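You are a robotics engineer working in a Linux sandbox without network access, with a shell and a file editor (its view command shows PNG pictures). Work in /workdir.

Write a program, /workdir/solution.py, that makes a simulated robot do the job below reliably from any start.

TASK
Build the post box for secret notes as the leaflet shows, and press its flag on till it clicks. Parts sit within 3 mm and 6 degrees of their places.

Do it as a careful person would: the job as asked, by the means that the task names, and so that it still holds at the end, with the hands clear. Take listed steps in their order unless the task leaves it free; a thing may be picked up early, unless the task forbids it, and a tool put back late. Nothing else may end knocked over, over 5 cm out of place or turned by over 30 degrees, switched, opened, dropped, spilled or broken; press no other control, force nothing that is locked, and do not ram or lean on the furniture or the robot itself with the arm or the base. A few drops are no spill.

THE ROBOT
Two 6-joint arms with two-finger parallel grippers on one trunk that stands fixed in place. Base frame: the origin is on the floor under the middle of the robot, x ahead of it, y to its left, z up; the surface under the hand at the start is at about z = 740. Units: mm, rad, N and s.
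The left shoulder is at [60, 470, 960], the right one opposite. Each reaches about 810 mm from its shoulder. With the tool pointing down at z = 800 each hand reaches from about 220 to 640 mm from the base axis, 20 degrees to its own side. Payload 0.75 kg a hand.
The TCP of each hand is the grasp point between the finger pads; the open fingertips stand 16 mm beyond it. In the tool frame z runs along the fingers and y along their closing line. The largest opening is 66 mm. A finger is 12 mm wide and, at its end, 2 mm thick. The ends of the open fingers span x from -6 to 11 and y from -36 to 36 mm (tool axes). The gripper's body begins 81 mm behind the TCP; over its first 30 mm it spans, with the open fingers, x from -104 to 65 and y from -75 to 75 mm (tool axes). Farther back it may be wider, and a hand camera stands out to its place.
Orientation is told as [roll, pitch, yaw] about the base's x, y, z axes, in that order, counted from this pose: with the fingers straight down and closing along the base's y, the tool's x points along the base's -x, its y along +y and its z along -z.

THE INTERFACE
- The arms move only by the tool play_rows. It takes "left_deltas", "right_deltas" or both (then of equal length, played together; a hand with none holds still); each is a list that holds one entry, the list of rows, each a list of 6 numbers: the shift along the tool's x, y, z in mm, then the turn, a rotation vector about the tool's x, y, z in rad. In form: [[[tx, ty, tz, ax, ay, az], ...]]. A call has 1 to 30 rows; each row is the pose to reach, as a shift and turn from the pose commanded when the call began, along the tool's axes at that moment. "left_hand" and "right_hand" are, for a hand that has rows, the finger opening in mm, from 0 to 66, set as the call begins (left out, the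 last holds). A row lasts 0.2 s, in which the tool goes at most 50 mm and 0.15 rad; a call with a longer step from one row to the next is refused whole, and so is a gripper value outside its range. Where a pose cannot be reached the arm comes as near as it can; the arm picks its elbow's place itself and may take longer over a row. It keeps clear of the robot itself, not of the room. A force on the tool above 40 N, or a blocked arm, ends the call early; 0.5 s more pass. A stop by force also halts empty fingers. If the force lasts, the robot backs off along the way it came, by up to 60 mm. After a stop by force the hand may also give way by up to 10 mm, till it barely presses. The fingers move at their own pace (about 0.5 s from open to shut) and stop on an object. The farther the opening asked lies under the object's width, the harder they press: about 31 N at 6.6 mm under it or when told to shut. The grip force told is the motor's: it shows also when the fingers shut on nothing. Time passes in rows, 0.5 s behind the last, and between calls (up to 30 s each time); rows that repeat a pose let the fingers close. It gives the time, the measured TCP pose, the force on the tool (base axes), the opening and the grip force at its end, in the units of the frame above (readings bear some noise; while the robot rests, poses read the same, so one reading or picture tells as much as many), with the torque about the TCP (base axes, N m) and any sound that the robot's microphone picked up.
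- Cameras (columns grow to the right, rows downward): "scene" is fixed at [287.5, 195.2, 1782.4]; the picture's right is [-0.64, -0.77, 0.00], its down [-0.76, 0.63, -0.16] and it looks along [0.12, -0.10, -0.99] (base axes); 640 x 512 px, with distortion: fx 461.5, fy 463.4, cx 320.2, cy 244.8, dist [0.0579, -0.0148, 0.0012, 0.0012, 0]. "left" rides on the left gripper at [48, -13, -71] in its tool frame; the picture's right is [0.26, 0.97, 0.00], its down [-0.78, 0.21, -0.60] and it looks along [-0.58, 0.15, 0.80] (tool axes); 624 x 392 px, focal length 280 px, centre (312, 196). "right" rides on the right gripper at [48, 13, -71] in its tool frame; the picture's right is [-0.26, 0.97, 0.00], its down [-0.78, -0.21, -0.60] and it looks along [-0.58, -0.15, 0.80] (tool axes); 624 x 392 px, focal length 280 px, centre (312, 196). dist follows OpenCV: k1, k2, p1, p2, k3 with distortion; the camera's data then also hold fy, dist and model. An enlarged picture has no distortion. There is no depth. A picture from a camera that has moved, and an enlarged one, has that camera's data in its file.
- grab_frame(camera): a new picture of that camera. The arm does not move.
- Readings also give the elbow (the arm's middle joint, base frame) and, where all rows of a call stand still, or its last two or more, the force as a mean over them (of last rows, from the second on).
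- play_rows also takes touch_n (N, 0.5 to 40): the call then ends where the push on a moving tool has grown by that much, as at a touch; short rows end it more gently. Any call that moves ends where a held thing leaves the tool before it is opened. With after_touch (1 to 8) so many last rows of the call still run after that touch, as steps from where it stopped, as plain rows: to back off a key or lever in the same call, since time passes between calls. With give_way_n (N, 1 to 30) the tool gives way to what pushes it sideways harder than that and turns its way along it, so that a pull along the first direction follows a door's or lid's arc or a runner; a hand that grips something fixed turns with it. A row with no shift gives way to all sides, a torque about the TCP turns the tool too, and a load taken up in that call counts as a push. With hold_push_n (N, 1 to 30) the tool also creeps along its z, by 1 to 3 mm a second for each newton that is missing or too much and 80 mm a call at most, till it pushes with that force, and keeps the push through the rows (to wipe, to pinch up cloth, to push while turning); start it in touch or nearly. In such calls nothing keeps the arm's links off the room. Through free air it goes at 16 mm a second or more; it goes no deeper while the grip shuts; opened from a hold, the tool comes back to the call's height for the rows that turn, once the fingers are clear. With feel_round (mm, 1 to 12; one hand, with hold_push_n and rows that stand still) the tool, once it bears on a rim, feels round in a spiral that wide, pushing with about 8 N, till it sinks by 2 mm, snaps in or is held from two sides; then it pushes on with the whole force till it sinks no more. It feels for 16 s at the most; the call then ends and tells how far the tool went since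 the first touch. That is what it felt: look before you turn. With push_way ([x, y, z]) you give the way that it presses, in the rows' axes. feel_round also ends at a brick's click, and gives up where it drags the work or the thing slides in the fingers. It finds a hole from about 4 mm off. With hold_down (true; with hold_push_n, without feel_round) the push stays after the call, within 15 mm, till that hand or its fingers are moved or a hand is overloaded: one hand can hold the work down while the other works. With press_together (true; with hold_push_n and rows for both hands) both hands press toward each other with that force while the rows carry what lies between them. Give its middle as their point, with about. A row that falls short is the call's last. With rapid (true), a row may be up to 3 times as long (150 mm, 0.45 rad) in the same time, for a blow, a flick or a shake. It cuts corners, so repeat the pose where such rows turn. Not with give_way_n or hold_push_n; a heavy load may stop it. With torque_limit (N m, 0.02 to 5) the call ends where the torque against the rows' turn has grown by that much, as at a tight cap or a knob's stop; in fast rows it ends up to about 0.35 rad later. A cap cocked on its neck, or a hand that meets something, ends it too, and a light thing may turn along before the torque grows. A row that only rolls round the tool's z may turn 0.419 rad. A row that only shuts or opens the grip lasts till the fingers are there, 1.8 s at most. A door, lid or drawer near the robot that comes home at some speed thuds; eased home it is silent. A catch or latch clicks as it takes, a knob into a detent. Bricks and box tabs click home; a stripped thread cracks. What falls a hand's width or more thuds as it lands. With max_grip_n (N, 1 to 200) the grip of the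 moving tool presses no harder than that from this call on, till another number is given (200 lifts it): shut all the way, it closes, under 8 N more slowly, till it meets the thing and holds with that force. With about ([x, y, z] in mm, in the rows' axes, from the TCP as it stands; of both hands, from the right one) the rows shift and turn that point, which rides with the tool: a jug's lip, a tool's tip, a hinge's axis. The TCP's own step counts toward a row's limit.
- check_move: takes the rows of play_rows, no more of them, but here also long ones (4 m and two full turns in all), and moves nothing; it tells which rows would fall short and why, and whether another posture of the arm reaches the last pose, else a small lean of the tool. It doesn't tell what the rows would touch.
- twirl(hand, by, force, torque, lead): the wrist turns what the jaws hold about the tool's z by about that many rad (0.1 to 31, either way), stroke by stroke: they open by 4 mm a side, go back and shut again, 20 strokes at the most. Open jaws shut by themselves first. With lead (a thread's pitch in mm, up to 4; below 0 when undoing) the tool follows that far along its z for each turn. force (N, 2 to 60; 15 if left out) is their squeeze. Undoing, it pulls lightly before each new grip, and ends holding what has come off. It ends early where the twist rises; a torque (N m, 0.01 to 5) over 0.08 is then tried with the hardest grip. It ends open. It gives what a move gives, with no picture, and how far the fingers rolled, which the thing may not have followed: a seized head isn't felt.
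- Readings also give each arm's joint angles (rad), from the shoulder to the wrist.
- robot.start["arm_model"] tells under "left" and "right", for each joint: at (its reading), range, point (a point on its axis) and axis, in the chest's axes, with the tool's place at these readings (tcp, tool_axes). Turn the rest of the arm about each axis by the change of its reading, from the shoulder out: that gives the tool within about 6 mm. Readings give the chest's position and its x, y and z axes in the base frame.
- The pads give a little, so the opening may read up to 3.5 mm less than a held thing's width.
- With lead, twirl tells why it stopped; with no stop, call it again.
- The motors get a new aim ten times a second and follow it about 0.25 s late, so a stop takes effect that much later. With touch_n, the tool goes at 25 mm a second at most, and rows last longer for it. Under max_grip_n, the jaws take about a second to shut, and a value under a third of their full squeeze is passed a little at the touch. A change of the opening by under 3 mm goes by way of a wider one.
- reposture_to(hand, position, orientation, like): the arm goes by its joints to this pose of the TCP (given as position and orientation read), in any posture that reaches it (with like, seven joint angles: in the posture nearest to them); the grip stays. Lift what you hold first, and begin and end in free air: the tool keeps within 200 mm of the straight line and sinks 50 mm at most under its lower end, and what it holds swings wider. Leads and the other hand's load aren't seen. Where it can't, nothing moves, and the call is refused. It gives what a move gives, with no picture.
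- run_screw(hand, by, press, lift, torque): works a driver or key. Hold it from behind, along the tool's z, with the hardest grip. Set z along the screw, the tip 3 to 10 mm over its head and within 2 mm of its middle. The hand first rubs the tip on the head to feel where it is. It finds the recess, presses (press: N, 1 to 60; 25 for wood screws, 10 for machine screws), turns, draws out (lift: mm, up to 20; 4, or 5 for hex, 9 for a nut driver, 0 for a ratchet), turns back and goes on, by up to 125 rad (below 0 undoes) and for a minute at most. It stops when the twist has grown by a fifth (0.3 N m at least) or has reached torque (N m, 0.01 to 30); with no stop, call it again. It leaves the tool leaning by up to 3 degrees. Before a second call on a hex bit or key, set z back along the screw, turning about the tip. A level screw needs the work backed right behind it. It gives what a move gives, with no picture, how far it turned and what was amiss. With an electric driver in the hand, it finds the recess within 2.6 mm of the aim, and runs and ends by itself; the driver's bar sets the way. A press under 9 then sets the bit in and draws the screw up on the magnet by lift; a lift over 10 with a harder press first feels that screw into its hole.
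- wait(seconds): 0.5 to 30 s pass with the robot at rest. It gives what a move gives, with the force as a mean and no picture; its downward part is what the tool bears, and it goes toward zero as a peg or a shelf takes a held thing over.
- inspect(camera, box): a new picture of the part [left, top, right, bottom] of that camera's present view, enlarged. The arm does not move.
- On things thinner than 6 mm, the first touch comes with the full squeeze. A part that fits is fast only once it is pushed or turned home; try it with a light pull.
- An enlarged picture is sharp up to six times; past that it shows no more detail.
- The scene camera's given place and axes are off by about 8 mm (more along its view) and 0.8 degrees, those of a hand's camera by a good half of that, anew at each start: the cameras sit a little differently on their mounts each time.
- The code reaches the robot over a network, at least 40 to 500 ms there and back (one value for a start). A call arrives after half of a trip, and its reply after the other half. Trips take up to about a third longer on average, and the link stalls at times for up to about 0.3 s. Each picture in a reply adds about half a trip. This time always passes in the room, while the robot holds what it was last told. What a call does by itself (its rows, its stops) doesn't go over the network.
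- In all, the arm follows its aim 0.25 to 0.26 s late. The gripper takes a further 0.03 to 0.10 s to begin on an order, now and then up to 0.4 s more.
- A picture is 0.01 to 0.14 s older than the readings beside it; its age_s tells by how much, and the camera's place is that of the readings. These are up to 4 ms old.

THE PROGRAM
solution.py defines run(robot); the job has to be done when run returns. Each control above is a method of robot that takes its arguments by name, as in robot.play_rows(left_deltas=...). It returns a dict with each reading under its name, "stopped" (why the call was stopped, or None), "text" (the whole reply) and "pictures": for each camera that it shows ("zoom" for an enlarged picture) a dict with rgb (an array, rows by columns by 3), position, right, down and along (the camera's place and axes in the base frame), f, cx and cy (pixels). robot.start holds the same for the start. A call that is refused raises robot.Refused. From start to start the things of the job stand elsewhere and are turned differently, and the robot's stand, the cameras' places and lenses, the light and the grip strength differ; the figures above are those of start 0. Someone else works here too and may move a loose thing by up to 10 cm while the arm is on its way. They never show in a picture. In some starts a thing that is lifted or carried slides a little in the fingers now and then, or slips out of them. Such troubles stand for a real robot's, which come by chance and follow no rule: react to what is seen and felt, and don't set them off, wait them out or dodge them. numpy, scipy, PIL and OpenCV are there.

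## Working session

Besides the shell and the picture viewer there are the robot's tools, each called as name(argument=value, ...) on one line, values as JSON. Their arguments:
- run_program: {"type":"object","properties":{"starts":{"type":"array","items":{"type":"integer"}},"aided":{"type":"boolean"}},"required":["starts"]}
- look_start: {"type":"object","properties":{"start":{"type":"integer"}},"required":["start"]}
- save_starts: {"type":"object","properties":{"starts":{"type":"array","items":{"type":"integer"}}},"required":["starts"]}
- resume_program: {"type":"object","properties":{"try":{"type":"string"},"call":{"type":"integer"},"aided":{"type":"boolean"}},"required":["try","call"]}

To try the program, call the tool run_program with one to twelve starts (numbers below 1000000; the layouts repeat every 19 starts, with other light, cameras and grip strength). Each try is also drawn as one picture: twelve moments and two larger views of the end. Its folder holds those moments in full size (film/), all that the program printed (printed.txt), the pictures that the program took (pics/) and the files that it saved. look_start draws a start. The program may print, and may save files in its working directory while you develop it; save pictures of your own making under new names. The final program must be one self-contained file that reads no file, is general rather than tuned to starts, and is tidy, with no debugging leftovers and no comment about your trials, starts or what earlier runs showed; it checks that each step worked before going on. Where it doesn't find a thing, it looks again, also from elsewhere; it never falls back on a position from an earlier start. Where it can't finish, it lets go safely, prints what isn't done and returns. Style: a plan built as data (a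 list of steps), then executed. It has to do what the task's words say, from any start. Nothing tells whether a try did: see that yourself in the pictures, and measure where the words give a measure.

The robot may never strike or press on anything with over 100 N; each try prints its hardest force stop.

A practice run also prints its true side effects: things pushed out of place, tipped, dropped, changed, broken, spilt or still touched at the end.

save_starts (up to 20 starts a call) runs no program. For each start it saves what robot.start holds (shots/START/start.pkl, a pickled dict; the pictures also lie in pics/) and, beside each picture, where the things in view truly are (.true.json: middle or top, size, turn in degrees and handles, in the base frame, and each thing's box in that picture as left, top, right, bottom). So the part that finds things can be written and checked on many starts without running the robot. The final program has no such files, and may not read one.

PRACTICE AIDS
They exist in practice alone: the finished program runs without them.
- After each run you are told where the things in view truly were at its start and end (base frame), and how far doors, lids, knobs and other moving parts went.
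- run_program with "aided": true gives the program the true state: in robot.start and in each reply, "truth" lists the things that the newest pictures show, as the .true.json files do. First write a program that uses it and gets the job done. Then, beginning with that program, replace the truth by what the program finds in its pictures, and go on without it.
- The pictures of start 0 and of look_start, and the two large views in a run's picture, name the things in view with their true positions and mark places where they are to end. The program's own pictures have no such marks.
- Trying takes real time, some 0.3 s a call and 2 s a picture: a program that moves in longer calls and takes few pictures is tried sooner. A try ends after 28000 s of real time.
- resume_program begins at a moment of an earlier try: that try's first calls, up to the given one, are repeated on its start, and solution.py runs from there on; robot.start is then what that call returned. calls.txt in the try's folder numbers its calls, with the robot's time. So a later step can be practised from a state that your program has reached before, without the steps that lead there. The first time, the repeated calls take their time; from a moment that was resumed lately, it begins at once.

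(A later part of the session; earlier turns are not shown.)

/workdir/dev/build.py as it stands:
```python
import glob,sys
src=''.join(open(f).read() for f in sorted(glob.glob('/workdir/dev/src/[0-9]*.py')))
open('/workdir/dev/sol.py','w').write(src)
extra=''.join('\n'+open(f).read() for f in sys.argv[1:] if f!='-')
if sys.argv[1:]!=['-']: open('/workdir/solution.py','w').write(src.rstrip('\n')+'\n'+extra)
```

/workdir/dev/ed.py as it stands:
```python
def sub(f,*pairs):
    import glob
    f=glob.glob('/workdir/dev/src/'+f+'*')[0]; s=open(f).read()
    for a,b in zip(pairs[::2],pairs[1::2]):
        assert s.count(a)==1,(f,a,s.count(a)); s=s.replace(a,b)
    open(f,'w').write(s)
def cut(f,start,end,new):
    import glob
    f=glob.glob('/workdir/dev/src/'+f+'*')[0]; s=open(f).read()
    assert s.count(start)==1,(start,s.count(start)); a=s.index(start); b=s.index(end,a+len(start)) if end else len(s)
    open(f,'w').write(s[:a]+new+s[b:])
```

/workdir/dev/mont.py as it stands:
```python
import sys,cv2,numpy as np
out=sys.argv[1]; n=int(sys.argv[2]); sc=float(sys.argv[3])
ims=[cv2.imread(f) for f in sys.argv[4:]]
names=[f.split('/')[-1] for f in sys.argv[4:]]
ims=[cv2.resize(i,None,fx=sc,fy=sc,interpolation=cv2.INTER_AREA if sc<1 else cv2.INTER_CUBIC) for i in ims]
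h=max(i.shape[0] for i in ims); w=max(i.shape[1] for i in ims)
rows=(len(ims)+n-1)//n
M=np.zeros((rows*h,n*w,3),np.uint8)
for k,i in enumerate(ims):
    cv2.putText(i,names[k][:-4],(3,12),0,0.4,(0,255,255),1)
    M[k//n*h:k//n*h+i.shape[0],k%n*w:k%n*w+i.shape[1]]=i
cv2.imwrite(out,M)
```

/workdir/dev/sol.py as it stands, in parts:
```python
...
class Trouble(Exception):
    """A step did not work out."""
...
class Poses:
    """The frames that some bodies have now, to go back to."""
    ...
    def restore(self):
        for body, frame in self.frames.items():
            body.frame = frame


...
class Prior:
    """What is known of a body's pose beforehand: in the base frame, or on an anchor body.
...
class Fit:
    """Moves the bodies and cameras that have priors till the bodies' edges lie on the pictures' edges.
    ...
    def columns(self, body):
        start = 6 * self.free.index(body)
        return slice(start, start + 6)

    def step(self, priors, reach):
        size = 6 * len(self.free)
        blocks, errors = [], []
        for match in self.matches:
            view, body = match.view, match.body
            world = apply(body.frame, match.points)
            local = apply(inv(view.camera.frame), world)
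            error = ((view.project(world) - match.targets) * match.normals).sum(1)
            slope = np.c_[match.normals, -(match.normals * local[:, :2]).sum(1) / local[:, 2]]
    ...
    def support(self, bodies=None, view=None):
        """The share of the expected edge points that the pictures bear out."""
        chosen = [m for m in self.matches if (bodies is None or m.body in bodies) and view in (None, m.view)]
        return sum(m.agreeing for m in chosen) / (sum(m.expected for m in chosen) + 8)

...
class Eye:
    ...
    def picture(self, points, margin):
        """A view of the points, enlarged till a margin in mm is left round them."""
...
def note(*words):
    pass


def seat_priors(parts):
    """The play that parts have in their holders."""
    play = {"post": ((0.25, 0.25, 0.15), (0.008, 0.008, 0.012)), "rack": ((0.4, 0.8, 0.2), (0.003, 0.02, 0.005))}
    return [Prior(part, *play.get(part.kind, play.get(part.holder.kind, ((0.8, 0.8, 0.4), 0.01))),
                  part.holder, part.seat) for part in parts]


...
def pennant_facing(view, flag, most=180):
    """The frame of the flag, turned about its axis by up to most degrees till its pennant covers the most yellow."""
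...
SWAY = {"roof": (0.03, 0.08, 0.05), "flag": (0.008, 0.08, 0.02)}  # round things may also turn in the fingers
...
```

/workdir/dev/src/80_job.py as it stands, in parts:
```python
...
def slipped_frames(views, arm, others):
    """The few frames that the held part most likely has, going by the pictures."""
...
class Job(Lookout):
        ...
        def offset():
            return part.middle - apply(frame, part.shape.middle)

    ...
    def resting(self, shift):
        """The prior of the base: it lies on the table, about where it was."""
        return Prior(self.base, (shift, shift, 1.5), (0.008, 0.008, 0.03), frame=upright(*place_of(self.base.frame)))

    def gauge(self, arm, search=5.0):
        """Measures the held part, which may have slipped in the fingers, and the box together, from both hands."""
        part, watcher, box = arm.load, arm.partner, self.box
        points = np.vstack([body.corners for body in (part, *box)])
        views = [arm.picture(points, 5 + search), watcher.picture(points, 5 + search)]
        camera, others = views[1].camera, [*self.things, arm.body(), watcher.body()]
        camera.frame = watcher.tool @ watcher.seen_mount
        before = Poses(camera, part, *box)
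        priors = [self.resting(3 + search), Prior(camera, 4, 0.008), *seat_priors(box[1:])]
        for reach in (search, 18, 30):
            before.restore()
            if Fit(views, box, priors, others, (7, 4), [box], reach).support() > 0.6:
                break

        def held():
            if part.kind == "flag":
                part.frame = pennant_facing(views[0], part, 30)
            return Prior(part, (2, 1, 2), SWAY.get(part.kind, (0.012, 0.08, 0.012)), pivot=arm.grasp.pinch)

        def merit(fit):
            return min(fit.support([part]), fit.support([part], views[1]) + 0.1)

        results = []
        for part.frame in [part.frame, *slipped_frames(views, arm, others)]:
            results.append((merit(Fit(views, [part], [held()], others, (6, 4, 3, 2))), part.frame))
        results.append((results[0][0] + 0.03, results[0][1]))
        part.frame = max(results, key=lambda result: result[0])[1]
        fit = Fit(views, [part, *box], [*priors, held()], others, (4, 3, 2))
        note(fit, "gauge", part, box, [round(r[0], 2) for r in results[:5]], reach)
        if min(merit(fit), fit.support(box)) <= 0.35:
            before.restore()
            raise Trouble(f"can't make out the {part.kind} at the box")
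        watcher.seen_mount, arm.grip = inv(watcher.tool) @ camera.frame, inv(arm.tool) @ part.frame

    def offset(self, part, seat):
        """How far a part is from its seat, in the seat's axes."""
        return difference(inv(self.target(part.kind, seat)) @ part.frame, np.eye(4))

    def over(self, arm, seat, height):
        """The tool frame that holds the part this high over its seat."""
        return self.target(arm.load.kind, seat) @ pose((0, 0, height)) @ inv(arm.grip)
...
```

```bash
cd /workdir/dev; python - <<'E'
from ed import *
cut('80','''    def gauge(self, arm, search=5.0):''','''    def offset(self, part, seat):''','''    def gauge(self, arm, search=5.0):
        """Measures the held part, which may have slipped in the fingers, and the box together, from both hands."""
        part, watcher, box = arm.load, arm.partner, self.box
        points = np.vstack([body.corners for body in (part, *box)])
        views = [arm.picture(points, 5 + search), watcher.picture(points, 5 + search)]
        camera, others = views[1].camera, [*self.things, arm.body(), watcher.body()]
        camera.frame = watcher.tool @ watcher.seen_mount
        before = Poses(camera, part, *box)
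        priors = [self.resting(3 + search), Prior(camera, 4, 0.008), *seat_priors(box[1:])]
        for reach in (search, 18, 30):
            before.restore()
            fit = Fit(views, box, priors, others, (7, 4), [box], reach)
            if fit.support() > 0.6:
                break
        aligned = Prior(camera, fit.uncertainty(camera)[:3].max(), 0.001)

        def held():
            if part.kind == "flag":
                part.frame = pennant_facing(views[0], part, 30)
            return Prior(part, (2, 1, 2), SWAY.get(part.kind, (0.012, 0.08, 0.012)), pivot=arm.grasp.pinch)

        def merit(fit):
            return min(fit.support([part]), fit.support([part], views[1]) + 0.1)

        def tried(frame, bonus=0.0):
            camera.frame, part.frame = aligned.frame, frame
            return merit(Fit(views, [part], [held(), aligned], others, (8, 5, 3, 2))) + bonus, Poses(camera, part)

        guesses = list(slipped_frames(views, arm, others))
        results = [tried(part.frame, 0.03), *map(tried, guesses)]
        max(results, key=lambda result: result[0])[1].restore()
        for body in box:
            body.frame = camera.frame @ inv(aligned.frame) @ body.frame
        fit = Fit(views, [part, *box], [*priors, held()], others, (5, 3, 2))
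        note(fit, "gauge", part, box, [round(r[0], 2) for r in results], reach, aligned.spread[0].round(1))
        if min(merit(fit), fit.support(box)) <= 0.35:
            before.restore()
            raise Trouble(f"can't make out the {part.kind} at the box")
        watcher.seen_mount, arm.grip = inv(watcher.tool) @ camera.frame, inv(arm.tool) @ part.frame

''')
sub('30','''    def step(self, priors, reach):''','''    def uncertainty(self, body):
        return np.sqrt(self.covariance.diagonal()[self.columns(body)])

    def step(self, priors, reach):''')
E
python build.py -; (python /tmp/g1.py roof 039_start15[0-4] > /tmp/o1 &  python /tmp/g1.py roof 039_start15[5-9] > /tmp/o2; wait);  python /tmp/g1.py blue 039_start154 >>/tmp/o2; cat /tmp/o1 /tmp/o2 | sed 's/  */ /g; s/039_start//; s/s \[.*//'; cd /tmp/off; python /workdir/dev/mont.py /tmp/a.png 1 0.8 154_0466.jpg 154_0340.jpg 157_0527.jpg
```

```text
150 0751 roof old [0.8, 0.77] new [0.8, 0.77] box [0.0, 0.73] ([0.82, 0.78, 0.67, 0.75, 0.79], 12, np.float64(3.9)) [-0.4 0.3 1.5 -0.3 0. 0.4] yaw -0.8 4.2
150 0758 roof old [0.8, 0.77] new [0.81, 0.77] box [0.0, 0.78] ([0.84, 0.81, 0.81, 0.49, 0.67], 5.0, np.float64(3.6)) [0. 0.1 0. 0. 0. 0.1] yaw -0.2 4.5
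150 0765 roof old [0.82, 0.8] new [0.82, 0.8] box [0.0, 0.81] ([0.88, 0.75, 0.77, 0.49, 0.75], 5.0, np.float64(3.6)) [ 0.1 0. 0. -0. -0.1 0.1] yaw -0.2 5.6
151 0416 roof old [0.72, 0.84] new [0.74, 0.84] box [0.0, 0.78] ([0.87, 0.78, 0.75, 0.59, 0.58], 12, np.float64(3.9)) [-0.8 -0.3 0.3 0.1 0.5 -0.2] yaw -0.3 4.1
151 0422 roof old [0.66, 0.77] new [0.68, 0.77] box [0.0, 0.78] ([0.81, 0.77, 0.7, 0.69, 0.62], 5.0, np.float64(3.6)) [ 0. 0.1 -0. 0. -0. -0. ] yaw 0.2 4.9
151 0429 roof old [0.7, 0.84] new [0.73, 0.84] box [0.0, 0.83] ([0.87, 0.84, 0.64, 0.79, 0.45], 5.0, np.float64(3.6)) [-0. -0.1 0.1 -0.1 -0. 0.1] yaw -0.1 3.7
152 0542 roof old [0.76, 0.86] new [0.67, 0.87] box [0.0, 0.82] ([0.85, 0.81, 0.48, 0.85, 0.48], 12, np.float64(3.9)) [-0.2 -0.4 1.1 -0.1 0.2 0.6] yaw -0.8 3.2
152 0548 roof old [0.77, 0.87] new [0.75, 0.87] box [0.0, 0.8] ([0.89, 0.87, 0.52, 0.77, 0.4], 5.0, np.float64(3.6)) [-0. -0. 0. -0.1 -0. -0.1] yaw 0.3 3.4
152 0555 roof old [0.76, 0.85] new [0.66, 0.86] box [0.0, 0.79] ([0.87, 0.83, 0.6, 0.81, 0.62], 5.0, np.float64(3.6)) [ 0.1 0.1 -0. 0.1 -0.1 -0.1] yaw -0.2 3.4
153 0416 roof old [0.8, 0.87] new [0.78, 0.86] box [0.0, 0.85] ([0.87, 0.84, 0.72, 0.62, 0.5], 12, np.float64(3.9)) [-0. 0.1 0.7 0.3 0.2 -0.3] yaw 0.4 3.7
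153 0424 roof old [0.8, 0.84] new [0.77, 0.84] box [0.0, 0.9] ([0.86, 0.83, 0.58, 0.54, 0.57], 5.0, np.float64(3.6)) [-0.1 -0. -0.1 -0. 0.1 -0.1] yaw 0.2 3.3
153 0431 roof old [0.8, 0.87] new [0.8, 0.87] box [0.0, 0.9] ([0.91, 0.8, 0.55, 0.79, 0.56], 5.0, np.float64(3.6)) [ 0.1 -0.1 0. -0.1 -0.2 0.1] yaw -0.3 3.2
154 0466 roof old [0.74, 0.83] new [0.7, 0.83] box [0.0, 0.91] ([0.86, 0.81, 0.63, 0.73, 0.43], 12, np.float64(3.9)) [ 0.2 0.6 0.3 -0.1 0.2 -0.1] yaw 0.1 3.9
154 0474 roof old [0.76, 0.85] new [0.73, 0.85] box [0.0, 0.88] ([0.9, 0.85, 0.6, 0.71, 0.66], 5.0, np.float64(3.6)) [ 0.2 -0. -0.1 0. -0.1 0. ] yaw 0.1 3.4
154 0481 roof old [0.74, 0.85] new [0.72, 0.85] box [0.0, 0.88] ([0.86, 0.83, 0.6, 0.56, 0.73], 5.0, np.float64(3.6)) [-0.2 0. 0.1 -0.1 0.1 -0.1] yaw -0.0 3.7
155 0443 roof old [0.79, 0.85] new [0.58, 0.86] box [0.27, 0.8] ([0.73, 0.71, 0.8, 0.81, 0.62], 12, np.float64(3.9)) [-0.1 -0. 4.6 -0.4 0.1 0.5] yaw -0.8 4.2
155 0449 roof old [0.8, 0.9] new [0.8, 0.9] box [0.0, 0.83] ([0.93, 0.79, 0.9, 0.58, 0.79], 5.0, np.float64(3.6)) [ 0. -0. 0. -0.1 -0.1 0. ] yaw 0.3 4.4
155 0456 roof old [0.82, 0.86] new [0.82, 0.86] box [0.33, 0.83] ([0.91, 0.79, 0.88, 0.6, 0.69], 5.0, np.float64(3.5)) [ 0. -0. 0. -0. -0. 0.] yaw -0.1 5.6
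156 0417 roof old [0.77, 0.65] new [0.7, 0.65] box [0.0, 0.8] ([0.63, 0.71, 0.62, 0.58, 0.7], 12, np.float64(3.9)) [-0.5 0.2 0.5 0.3 0.4 -0.4] yaw 0.3 5.0
156 0423 roof old [0.75, 0.82] new [0.77, 0.81] box [0.0, 0.79] ([0.85, 0.82, 0.67, 0.77, 0.7], 5.0, np.float64(3.6)) [ 0. -0.1 0. -0.2 -0.1 -0. ] yaw 0.1 4.8
156 0430 roof old [0.78, 0.8] new [0.78, 0.8] box [0.0, 0.8] ([0.86, 0.83, 0.52, 0.83, 0.42], 5.0, np.float64(3.6)) [ 0.1 -0. -0. 0. -0.1 0.1] yaw 0.1 3.7
157 0527 roof old [0.71, 0.76] new [0.61, 0.76] box [0.0, 0.87] ([0.67, 0.75, 0.54, 0.57, 0.53], 12, np.float64(3.9)) [-2.4 -0.1 2.4 -0.2 -0.5 -0.2] yaw 0.1 3.7
157 0535 roof old [0.73, 0.79] new [0.72, 0.8] box [0.0, 0.84] ([0.83, 0.8, 0.77, 0.46, 0.56], 5.0, np.float64(3.6)) [ 0. 0. 0. 0. -0.1 -0. ] yaw 0.1 3.9
157 0542 roof old [0.7, 0.76] new [0.75, 0.75] box [0.0, 0.8] ([0.81, 0.78, 0.68, 0.62, 0.57], 5.0, np.float64(3.6)) [-0.1 0. 0.1 -0. 0. -0. ] yaw -0.3 3.7
158 0439 roof old [0.79, 0.8] new [0.73, 0.78] box [0.0, 0.77] ([0.8, 0.74, 0.73, 0.75, 0.62], 12, np.float64(3.9)) [ 0.3 -0.1 0.8 0.4 -0.4 -0. ] yaw -0.9 4.1
158 0445 roof old [0.71, 0.75] new [0.74, 0.75] box [0.0, 0.82] ([0.79, 0.77, 0.5, 0.69, 0.67], 5.0, np.float64(3.6)) [-0. -0. 0. -0.1 0. 0. ] yaw 0.1 4.4
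158 0452 roof old [0.71, 0.79] new [0.71, 0.79] box [0.0, 0.82] ([0.81, 0.78, 0.78, 0.71, 0.73], 5.0, np.float64(3.6)) [ 0. -0. -0. -0. -0. 0.] yaw -0.2 3.9
159 0523 roof old [0.75, 0.78] new [0.74, 0.79] box [0.0, 0.83] ([0.75, 0.79, 0.66, 0.56, 0.56], 12, np.float64(3.9)) [ 0.6 -0.1 0.9 0.2 0.4 0.1] yaw -0.3 3.7
159 0529 roof old [0.73, 0.78] new [0.73, 0.75] box [0.0, 0.8] ([0.82, 0.78, 0.67, 0.56, 0.55], 5.0, np.float64(3.6)) [ 0. -0.2 -0. -0.3 -0.2 0. ] yaw 0.0 3.9
159 0536 roof old [0.73, 0.75] new [0.69, 0.76] box [0.0, 0.8] ([0.79, 0.75, 0.62, 0.55, 0.59], 5.0, np.float64(3.6)) [ 0.2 0.1 -0. 0. 0. 0. ] yaw -0.5 3.9
154 0325 blue old [0.34, 0.74] new [0.38, 0.74] box [0.88, 0.94] ([0.7, 0.64, 0.6, 0.59, 0.64], 12, np.float64(0.6)) [-0.6 0.1 -1.6 0.1 0.3 0.3] yaw -0.2 2.4
154 0333 blue old [0.4, 0.68] new [0.42, 0.65] box [0.86, 0.93] ([0.59, 0.57, 0.53, 0.59, 0.57], 5.0, np.float64(0.6)) [-0.1 0.1 -1.5 -0.4 1.1 0.3] yaw -0.3 2.2
154 0340 blue old [0.43, 0.48] new [0.41, 0.38] box [0.87, 0.92] ([0.53, 0.53, 0.55, 0.51, 0.56], 5.0, np.float64(0.6)) [-0.7 -0.1 -0.8 -0.3 1.1 -0. ] yaw -0.0 2.3
154 0366 blue old [0.67, 0.79] new [0.67, 0.79] box [0.85, 0.83] ([0.84, 0.73, 0.78, 0.8, 0.83], 12, np.float64(0.7)) [ 0.2 0.2 -0.8 0.1 0. 0.4] yaw -0.2 2.9
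154 0374 blue old [0.64, 0.75] new [0.64, 0.75] box [0.86, 0.84] ([0.8, 0.76, 0.77, 0.76, 0.61], 5.0, np.float64(0.8)) [-0. -0.1 0.4 -0. 0. 0.1] yaw -0.2 2.5
154 0381 blue old [0.64, 0.74] new [0.61, 0.74] box [0.86, 0.82] ([0.8, 0.76, 0.77, 0.77, 0.77], 5.0, np.float64(0.6)) [ 0.1 -0. 0.1 -0.1 0.4 0.1] yaw 0.0 2.7
```

View /tmp/a.png

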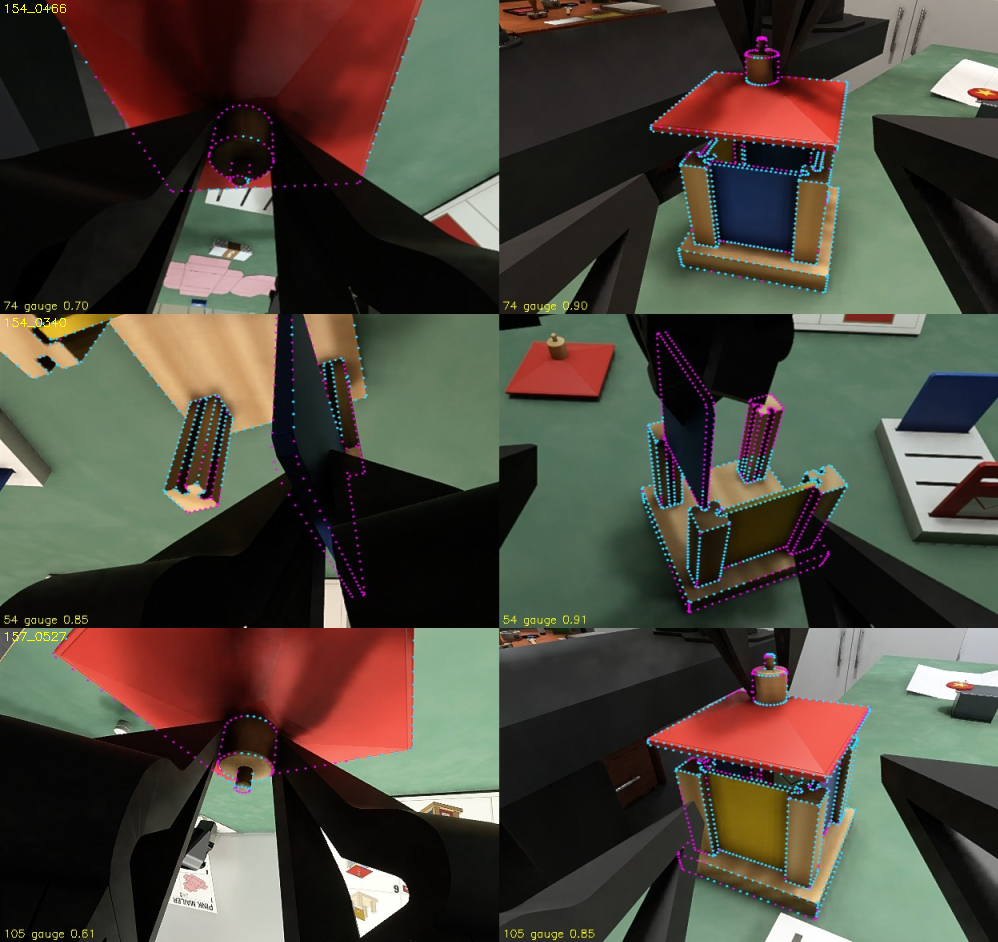

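```bash
cd /workdir; ls; ls dev dev/src; wc -l dev/src/*; cat dev/build.py dev/ed.py
```

```text
a.png
dev
pics
runs
shots
solution.py
start0
dev:
__pycache__
a.png
b.png
build.py
c.png
col.py
d.png
dbg.py
drop.py
drop_posts.py
dv.py
e.png
ed.py
ex0.py
ex1.py
ex2.py
ex3.py
ex4.py
ex5.py
ex6.py
ex7.py
ex8.py
fing.py
fing2.py
fk1.py
fk2.py
lay.py
layouts.pkl
lg.sh
m.py
m0.png
m1.png
m2.png
m3.png
m4.png
meas.py
meas2.py
mont.py
off.py
p.py
pl.py
plot.py
sm.py
sol.py
src
src_035
src_037
src_039
vis.py
xl.py

dev/src:
10_geometry.py
20_shapes.py
30_vision.py
40_arm.py
50_plan.py
60_table.py
70_survey.py
80_job.py
90_run.py
   133 dev/src/10_geometry.py
   240 dev/src/20_shapes.py
   323 dev/src/30_vision.py
   256 dev/src/40_arm.py
   145 dev/src/50_plan.py
   232 dev/src/60_table.py
   351 dev/src/70_survey.py
   400 dev/src/80_job.py
    46 dev/src/90_run.py
  2126 total
import glob,sys
src=''.join(open(f).read() for f in sorted(glob.glob('/workdir/dev/src/[0-9]*.py')))
open('/workdir/dev/sol.py','w').write(src)
extra=''.join('\n'+open(f).read() for f in sys.argv[1:] if f!='-')
if sys.argv[1:]!=['-']: open('/workdir/solution.py','w').write(src.rstrip('\n')+'\n'+extra)
def sub(f,*pairs):
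    import glob
    f=glob.glob('/workdir/dev/src/'+f+'*')[0]; s=open(f).read()
    for a,b in zip(pairs[::2],pairs[1::2]):
        assert s.count(a)==1,(f,a,s.count(a)); s=s.replace(a,b)
    open(f,'w').write(s)
def cut(f,start,end,new):
    import glob
    f=glob.glob('/workdir/dev/src/'+f+'*')[0]; s=open(f).read()
    assert s.count(start)==1,(start,s.count(start)); a=s.index(start); b=s.index(end,a+len(start)) if end else len(s)
    open(f,'w').write(s[:a]+new+s[b:])
```

```bash
cd /workdir/dev/src; cat 10_geometry.py 20_shapes.py
```

```text
"""Builds the note post box: base, four posts, four walls, roof and flag.

Every part is located by fitting its edges in the pictures. One hand carries a
part while the other hand's camera watches it go in. Units: mm, rad, N, s.
"""
import contextlib
import copy
import functools
import itertools
import math
import re

import cv2
import numpy as np
from numpy.linalg import inv, norm
from scipy.ndimage import gaussian_filter, gaussian_filter1d
from scipy.optimize import least_squares
from scipy.sparse import coo_matrix
from scipy.sparse.csgraph import dijkstra
from scipy.spatial import KDTree
from scipy.spatial.transform import Rotation

TABLE = 740.0
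UP = np.array([0.0, 0.0, 1.0])
DOWNWARD = np.diag([-1.0, 1.0, -1.0])  # tool axes at orientation [0, 0, 0]
QUARTER = np.pi / 2


class Trouble(Exception):
    """A step did not work out."""


# ---------------------------------------------------------------- geometry

def unit(v):
    v = np.asarray(v, float)
    return v / np.maximum(norm(v, axis=-1, keepdims=True), 1e-12)


def skew(v):
    return np.array([[0, -v[2], v[1]], [v[2], 0, -v[0]], [-v[1], v[0], 0.0]])


def turn(vector):
    """The rotation matrix of a rotation vector."""
    angle = max(float(np.sqrt(np.dot(vector, vector))), 1e-12)
    k = skew(np.asarray(vector) / angle)
    return np.eye(3) + np.sin(angle) * k + (1 - np.cos(angle)) * k @ k


def rotvec(rotation):
    axis = np.array([rotation[2, 1] - rotation[1, 2], rotation[0, 2] - rotation[2, 0], rotation[1, 0] - rotation[0, 1]])
    sine, cosine = math.sqrt(axis @ axis) / 2, (rotation.trace() - 1) / 2
    if cosine < -0.9:
        return Rotation.from_matrix(rotation).as_rotvec()
    return axis * (math.atan2(sine, cosine) / max(2 * sine, 1e-12))


def spin(angle):
    c, s = math.cos(angle), math.sin(angle)
    return np.array([[c, -s, 0], [s, c, 0], [0, 0, 1.0]])


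def pitch(angle):
    c, s = math.cos(angle), math.sin(angle)
    return np.array([[c, 0, s], [0, 1.0, 0], [-s, 0, c]])


def pose(position=(0, 0, 0), rotation=np.eye(3)):
    result = np.eye(4)
    result[:3, :3], result[:3, 3] = rotation, position
    return result


def upright(x, y, yaw, z=TABLE):
    return pose((x, y, z), spin(yaw))


def yaw_of(frame):
    return np.arctan2(frame[1, 0] - frame[0, 1], frame[0, 0] + frame[1, 1])


def place_of(frame):
    return np.r_[frame[:2, 3], yaw_of(frame)]


def tilt_of(frame):
    return np.arccos(np.clip(frame[2, 2], -1, 1))


def wrap(angle, period=2 * np.pi):
    return (angle + period / 2) % period - period / 2


def apply(frame, points):
    return np.asarray(points, float) @ frame[:3, :3].T + frame[:3, 3]


def shifted(frame, offset):
    return pose(frame[:3, 3] + offset, frame[:3, :3])


def nudged(frame, twist):
    """The frame moved by a shift and a turn about its own origin, in base axes."""
    return pose(frame[:3, 3] + twist[:3], turn(twist[3:]) @ frame[:3, :3])


def difference(frame, other):
    """The twist that takes the other frame to this one."""
    return np.r_[frame[:3, 3] - other[:3, 3], rotvec(frame[:3, :3] @ other[:3, :3].T)]


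def line(start, end, step=25.0):
    """Frames along the straight way from start to end, without the start."""
    twist = difference(end, start)
    count = int(max(norm(twist[:3]), 300 * norm(twist[3:])) / step) + 1
    return [nudged(start, twist * (i + 1) / count) for i in range(count)]


def about(point, vector):
    """A turn about a point."""
    rotation = turn(vector)
    return pose(point - rotation @ point, rotation)


def rectangle(half_x, half_y, x=0.0, y=0.0):
    return [(x - half_x, y - half_y), (x + half_x, y - half_y),
            (x + half_x, y + half_y), (x - half_x, y + half_y)]


def grid(*axes):
    return np.array(list(itertools.product(*axes)), float)


# ---------------------------------------------------------------- the parts

# Dull is what white and yellow become in deep shade; painted is red, blue or yellow.
WOOD, RED, BLUE, YELLOW, WHITE, GREEN, DULL, PAINTED = range(8)
ON_EDGE = np.array([[0, 0, 1.0], [1, 0, 0], [0, 1, 0]])  # stands a drawn outline up in the y-z plane


class Shape:
    """Sample points on a part's edges, and the boxes that fill it."""

    def __init__(self, colour):
        self.colour = colour
        self.samples, self.boxes, self.edges = [], [], 0

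    def edge(self, start, end, face_a, face_b, radius=0.0, colour=None):
        """An edge between two faces; with no faces, one flank of a cylinder."""
        start, end = np.array(start, float), np.array(end, float)
        length = norm(end - start)
        margin = min(1.5 / length, 0.35)
        for share in np.linspace(margin, 1 - margin, int(np.clip(length / 3, 2, 20))):
            self.samples.append(np.r_[start + (end - start) * share, (end - start) / length, face_a, face_b,
                                      radius, self.colour if colour is None else colour, self.edges])
        self.edges += 1

    def prism(self, outline, low, high, radius=0.0, axes=np.eye(3), ends=(-1, 1), sides=True):
        corners = np.c_[np.array(outline, float), np.zeros(len(outline))]
        along = unit(np.roll(corners, -1, 0) - corners)
        outward = np.cross(along, UP)
        for i, j in zip(range(len(corners)), np.roll(range(len(corners)), -1)):
            edges = [(corners[i] + UP * z, corners[j] + UP * z, UP * end, outward[i])
                     for end, z in ((-1, low), (1, high)) if end in ends]
            if sides and np.cross(along[i], along[j])[2] > 0:
                edges.append((corners[j] + UP * low, corners[j] + UP * high, outward[i], outward[j]))
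            for edge in edges:
                self.edge(*(np.array(edge) @ axes.T), radius)

    def cylinder(self, size, low, high, radius, ends=(-1, 1), colour=None):
        colour = self.colour if colour is None else colour
        count = 28 if size > 5 else 12
        for end in ends:
            for i in range(count):
                out = turn(UP * 2 * np.pi * i / count)[:, 0]
                self.samples.append(np.r_[out * size + UP * (high if end > 0 else low), np.cross(UP, out),
                                          UP * end, out, radius, colour, self.edges + 4 * i // count])
            self.edges += 4
        for flank in (-size, size):
            self.edge(UP * low, UP * high, 0 * UP, 0 * UP, flank, colour)
        for x, y in ((0.92, 0.38), (0.71, 0.71), (0.38, 0.92)):
            self.box((-x * size, -y * size, low), (x * size, y * size, high))

    def box(self, low, high):
        self.boxes.append((low, high))

    def finish(self):
        table = np.array(self.samples)
        self.points, self.tangents, self.face_a, self.face_b = (table[:, i:i + 3] for i in (0, 3, 6, 9))
        self.radii, self.colours, self.edge_of = table[:, 12], table[:, 13].astype(int), table[:, 14].astype(int)
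        self.boxes = np.array(self.boxes, float).reshape(-1, 2, 3)
        low, high = self.points.min(0), self.points.max(0)
        self.corners = grid(*zip(low, high))
        self.middle, self.radius = (low + high) / 2, norm(high - low) / 2
        self.sparse = self.points[np.unique(np.round(self.points / 7), axis=0, return_index=True)[1]]
        return self

    def outline(self, eye):
        """The edge points as seen from the eye: place, whether it shows, whether
        it is a silhouette, and the direction away from the part."""
        sight = unit(eye - self.points)
        a, b = (self.face_a * sight).sum(1), (self.face_b * sight).sum(1)
        flank = ~self.face_a.any(1)
        bisector = self.face_a + self.face_b
        away = unit(np.cross(self.tangents, sight))
        away *= np.sign(np.where(flank, self.radii, (away * bisector).sum(1)))[:, None]
        silhouette = flank | (a * b < 0)
        core = self.points - bisector * (self.radii / (1 + (self.face_a * self.face_b).sum(1)))[:, None]
        points = core + np.abs(self.radii)[:, None] * np.where(silhouette[:, None], away, unit(bisector))
        shows = (flank | (np.maximum(a, b) > 0.08)) & ~self.hides(points, eye, -0.45)
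        return points, shows, silhouette, away

    def hides(self, points, eye, margin):
        """Which of the points this shape covers from the eye."""
        rays = (eye - points)[:, None]
        rays = np.where(np.abs(rays) < 1e-9, 1e-9, rays)
        near = (self.boxes[:, 0] - margin - points[:, None]) / rays
        far = (self.boxes[:, 1] + margin - points[:, None]) / rays
        enter, leave = np.minimum(near, far).max(2), np.maximum(near, far).min(2)
        return ((enter < leave) & (leave * norm(rays, axis=2) > 1.5) & (leave < 1)).any(1)

    def distance(self, points):
        """How far each point is from the solid."""
        beyond = np.maximum(self.boxes[:, 0] - points[:, None], points[:, None] - self.boxes[:, 1])
        return norm(np.maximum(beyond, 0), axis=2).min(1)


# Each part's origin is the middle of its underside.
BASE_TOP, SOCKET_FLOOR, SOCKET_PLACE, SOCKET_HALF = 20.0, 6.0, 42.0, 10.3
POST_HEIGHT, WALL_HEIGHT, PLUG_HEIGHT, KNOB_TOP, PEG_TOP = 90.0, 75.0, 6.0, 41.0, 50.0
PENNANT_OUTLINE = [(2, 38.9), (26, 47.6), (2, 56.3)]
RACK_SEATS = [pose((x, 0, 6)) for x in (-57, -19, 19, 57)]


def base_shape():
    shape = Shape(WOOD)
    shape.prism(rectangle(62, 62), 0, BASE_TOP)
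    inner, outer = SOCKET_PLACE - SOCKET_HALF, SOCKET_PLACE + SOCKET_HALF
    for x, y in rectangle(SOCKET_PLACE, SOCKET_PLACE):
        shape.prism(rectangle(SOCKET_HALF, SOCKET_HALF, x, y)[::-1], SOCKET_FLOOR, BASE_TOP, ends=(1,), sides=False)
    for low, high in ((-62, -outer), (-inner, inner), (outer, 62)):
        shape.box((low, -62, 0), (high, 62, BASE_TOP))
        shape.box((-62, low, 0), (62, high, BASE_TOP))
    return shape.finish()


def post_shape():
    """A post with its grooves facing +x and +y."""
    shape, g = Shape(WOOD), 2.3
    shape.prism([(-10, -10), (10, -10), (10, -g), (5, -g), (5, g), (10, g), (10, 10), (g, 10), (g, 5), (-g, 5),
                 (-g, 10), (-10, 10)], 0, POST_HEIGHT, 0.9)
    for low, high in (((-10, -10), (10, -g)), ((-10, -10), (-g, 10)), ((-10, -10), (5, 5)), ((g, g), (10, 10))):
        shape.box((*low, 0), (*high, POST_HEIGHT))
    return shape.finish()


def wall_shape(colour):
    """A wall in the y-z plane."""
    shape, w, h, c = Shape(colour), 36.5, WALL_HEIGHT, 3.0
    shape.prism([(c - w, 0), (w - c, 0), (w, c), (w, h - c), (w - c, h), (c - w, h), (-w, h - c), (-w, c)],
                -2, 2, 0.2, ON_EDGE, sides=False)
    shape.box((-2, -w, c), (2, w, h - c))
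    shape.box((-2, c - w, 0), (2, w - c, h))
    return shape.finish()


def rack_shape():
    shape = Shape(WHITE)
    shape.prism(rectangle(75, 48), 0, 18)
    shape.box((-75, -48, 0), (75, 48, 18))
    return shape.finish()


def roof_shape():
    shape, a, b = Shape(RED), 39.0, 31.0
    shape.prism(rectangle(58, 58), PLUG_HEIGHT, PLUG_HEIGHT + 4, 0.8)
    shape.box((-58, -58, PLUG_HEIGHT), (58, 58, PLUG_HEIGHT + 4))
    for half, top in ((45, 14), (32, 18), (18, 22)):
        shape.box((-half, -half, PLUG_HEIGHT), (half, half, top))
    shape.box((-a, -b, 0), (a, b, PLUG_HEIGHT))
    shape.box((-b, -a, 0), (b, a, PLUG_HEIGHT))
    shape.cylinder(11, 24, KNOB_TOP, 0.8, colour=WOOD)
    shape.cylinder(3, KNOB_TOP, PEG_TOP, 1.0, ends=(1,), colour=WOOD)
    return shape.finish()


def flag_shape():
    """The flag with its pennant toward +y."""
    shape = Shape(DULL)
    shape.cylinder(9, 0, 16, 0.8)
    shape.cylinder(2, 16, 58, 0, ends=())
    shape.prism(PENNANT_OUTLINE, -0.4, 0.4, 0, ON_EDGE, sides=False)
    shape.box((-0.5, 0, 44), (0.5, 14, 52))
    return shape.finish()


def block_shape(boxes):
    """A shape that only takes up room."""
    shape = Shape(DULL)
    shape.boxes = np.array(boxes, float)
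    shape.points = shape.sparse = shape.corners = np.vstack([grid(*zip(low, high)) for low, high in shape.boxes])
    shape.middle = shape.points.mean(0)
    shape.radius = norm(shape.points - shape.middle, axis=1).max()
    return shape


@functools.cache
def hand_shape(opening):
    """The boxes that hold the gripper, in tool axes."""
    boxes = [((-28, -77, -111), (28, 77, -72)), ((25, -30, -98), (68, 30, -60)),
             ((-106, -30, -150), (-25, 30, -84)), ((-36, -40, -240), (36, 40, -111))]
    for low, high, back, front, thick in (
            (12, 17, -4, 7.5, 3.5), (7, 12, -6, 9, 6), (-3, 7, -9, 12, 10), (-15, -3, -12, 15, 15),
            (-30, -15, -17, 19, 21), (-42, -30, -23, 24, 27), (-81, -42, -28, 28, 34)):
        boxes += [((back, opening / 2, low), (front, opening / 2 + thick, high)),
                  ((back, -opening / 2 - thick, low), (front, -opening / 2, high))]
    return block_shape(boxes)


SHAPES = {"base": base_shape(), "post": post_shape(), "rack": rack_shape(), "roof": roof_shape(),
          "flag": flag_shape(), "red wall": wall_shape(RED), "blue wall": wall_shape(BLUE),
          "yellow wall": wall_shape(YELLOW), "wall": wall_shape(PAINTED)}


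class Body:
    """Something with a pose in the base frame: a part or a camera."""

    def __init__(self, kind, frame, shape=None):
        self.kind, self.frame = kind, frame
        self.shape = shape or SHAPES.get(kind)
        self.holder, self.seat = None, None  # the base or rack that it sits in, and its pose on that
        self.seen, self.home = False, False  # home: it has been seen to sit right in the box

    @property
    def position(self):
        return self.frame[:3, 3]

    @property
    def middle(self):
        return apply(self.frame, self.shape.middle)

    @property
    def corners(self):
        return apply(self.frame, self.shape.corners)

    @property
    def fallen(self):
        """Whether a part that nothing holds doesn't stand upright on the table."""
        return tilt_of(self.frame) > 0.1 or self.position[2] > TABLE + 4.5

    def overlaps(self, others):
        """Whether it would take up the same room as one of the others."""
        core = apply(self.frame, self.shape.middle + 0.6 * (self.shape.sparse - self.shape.middle))
        return any((other.shape.distance(apply(inv(other.frame), core)) == 0).mean() > 0.25 for other in others)

    def hides(self, points, eye, margin):
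        back = inv(self.frame)
        return self.shape.hides(apply(back, points), apply(back, eye), margin)


class Poses:
    """The frames that some bodies have now, to go back to."""

    def __init__(self, *bodies):
        self.frames = {body: body.frame for body in bodies}

    def restore(self):
        for body, frame in self.frames.items():
            body.frame = frame


PLATFORM = Body("platform", np.eye(4), block_shape([((-200, -700, TABLE), (195, 700, TABLE + 95))]))
```

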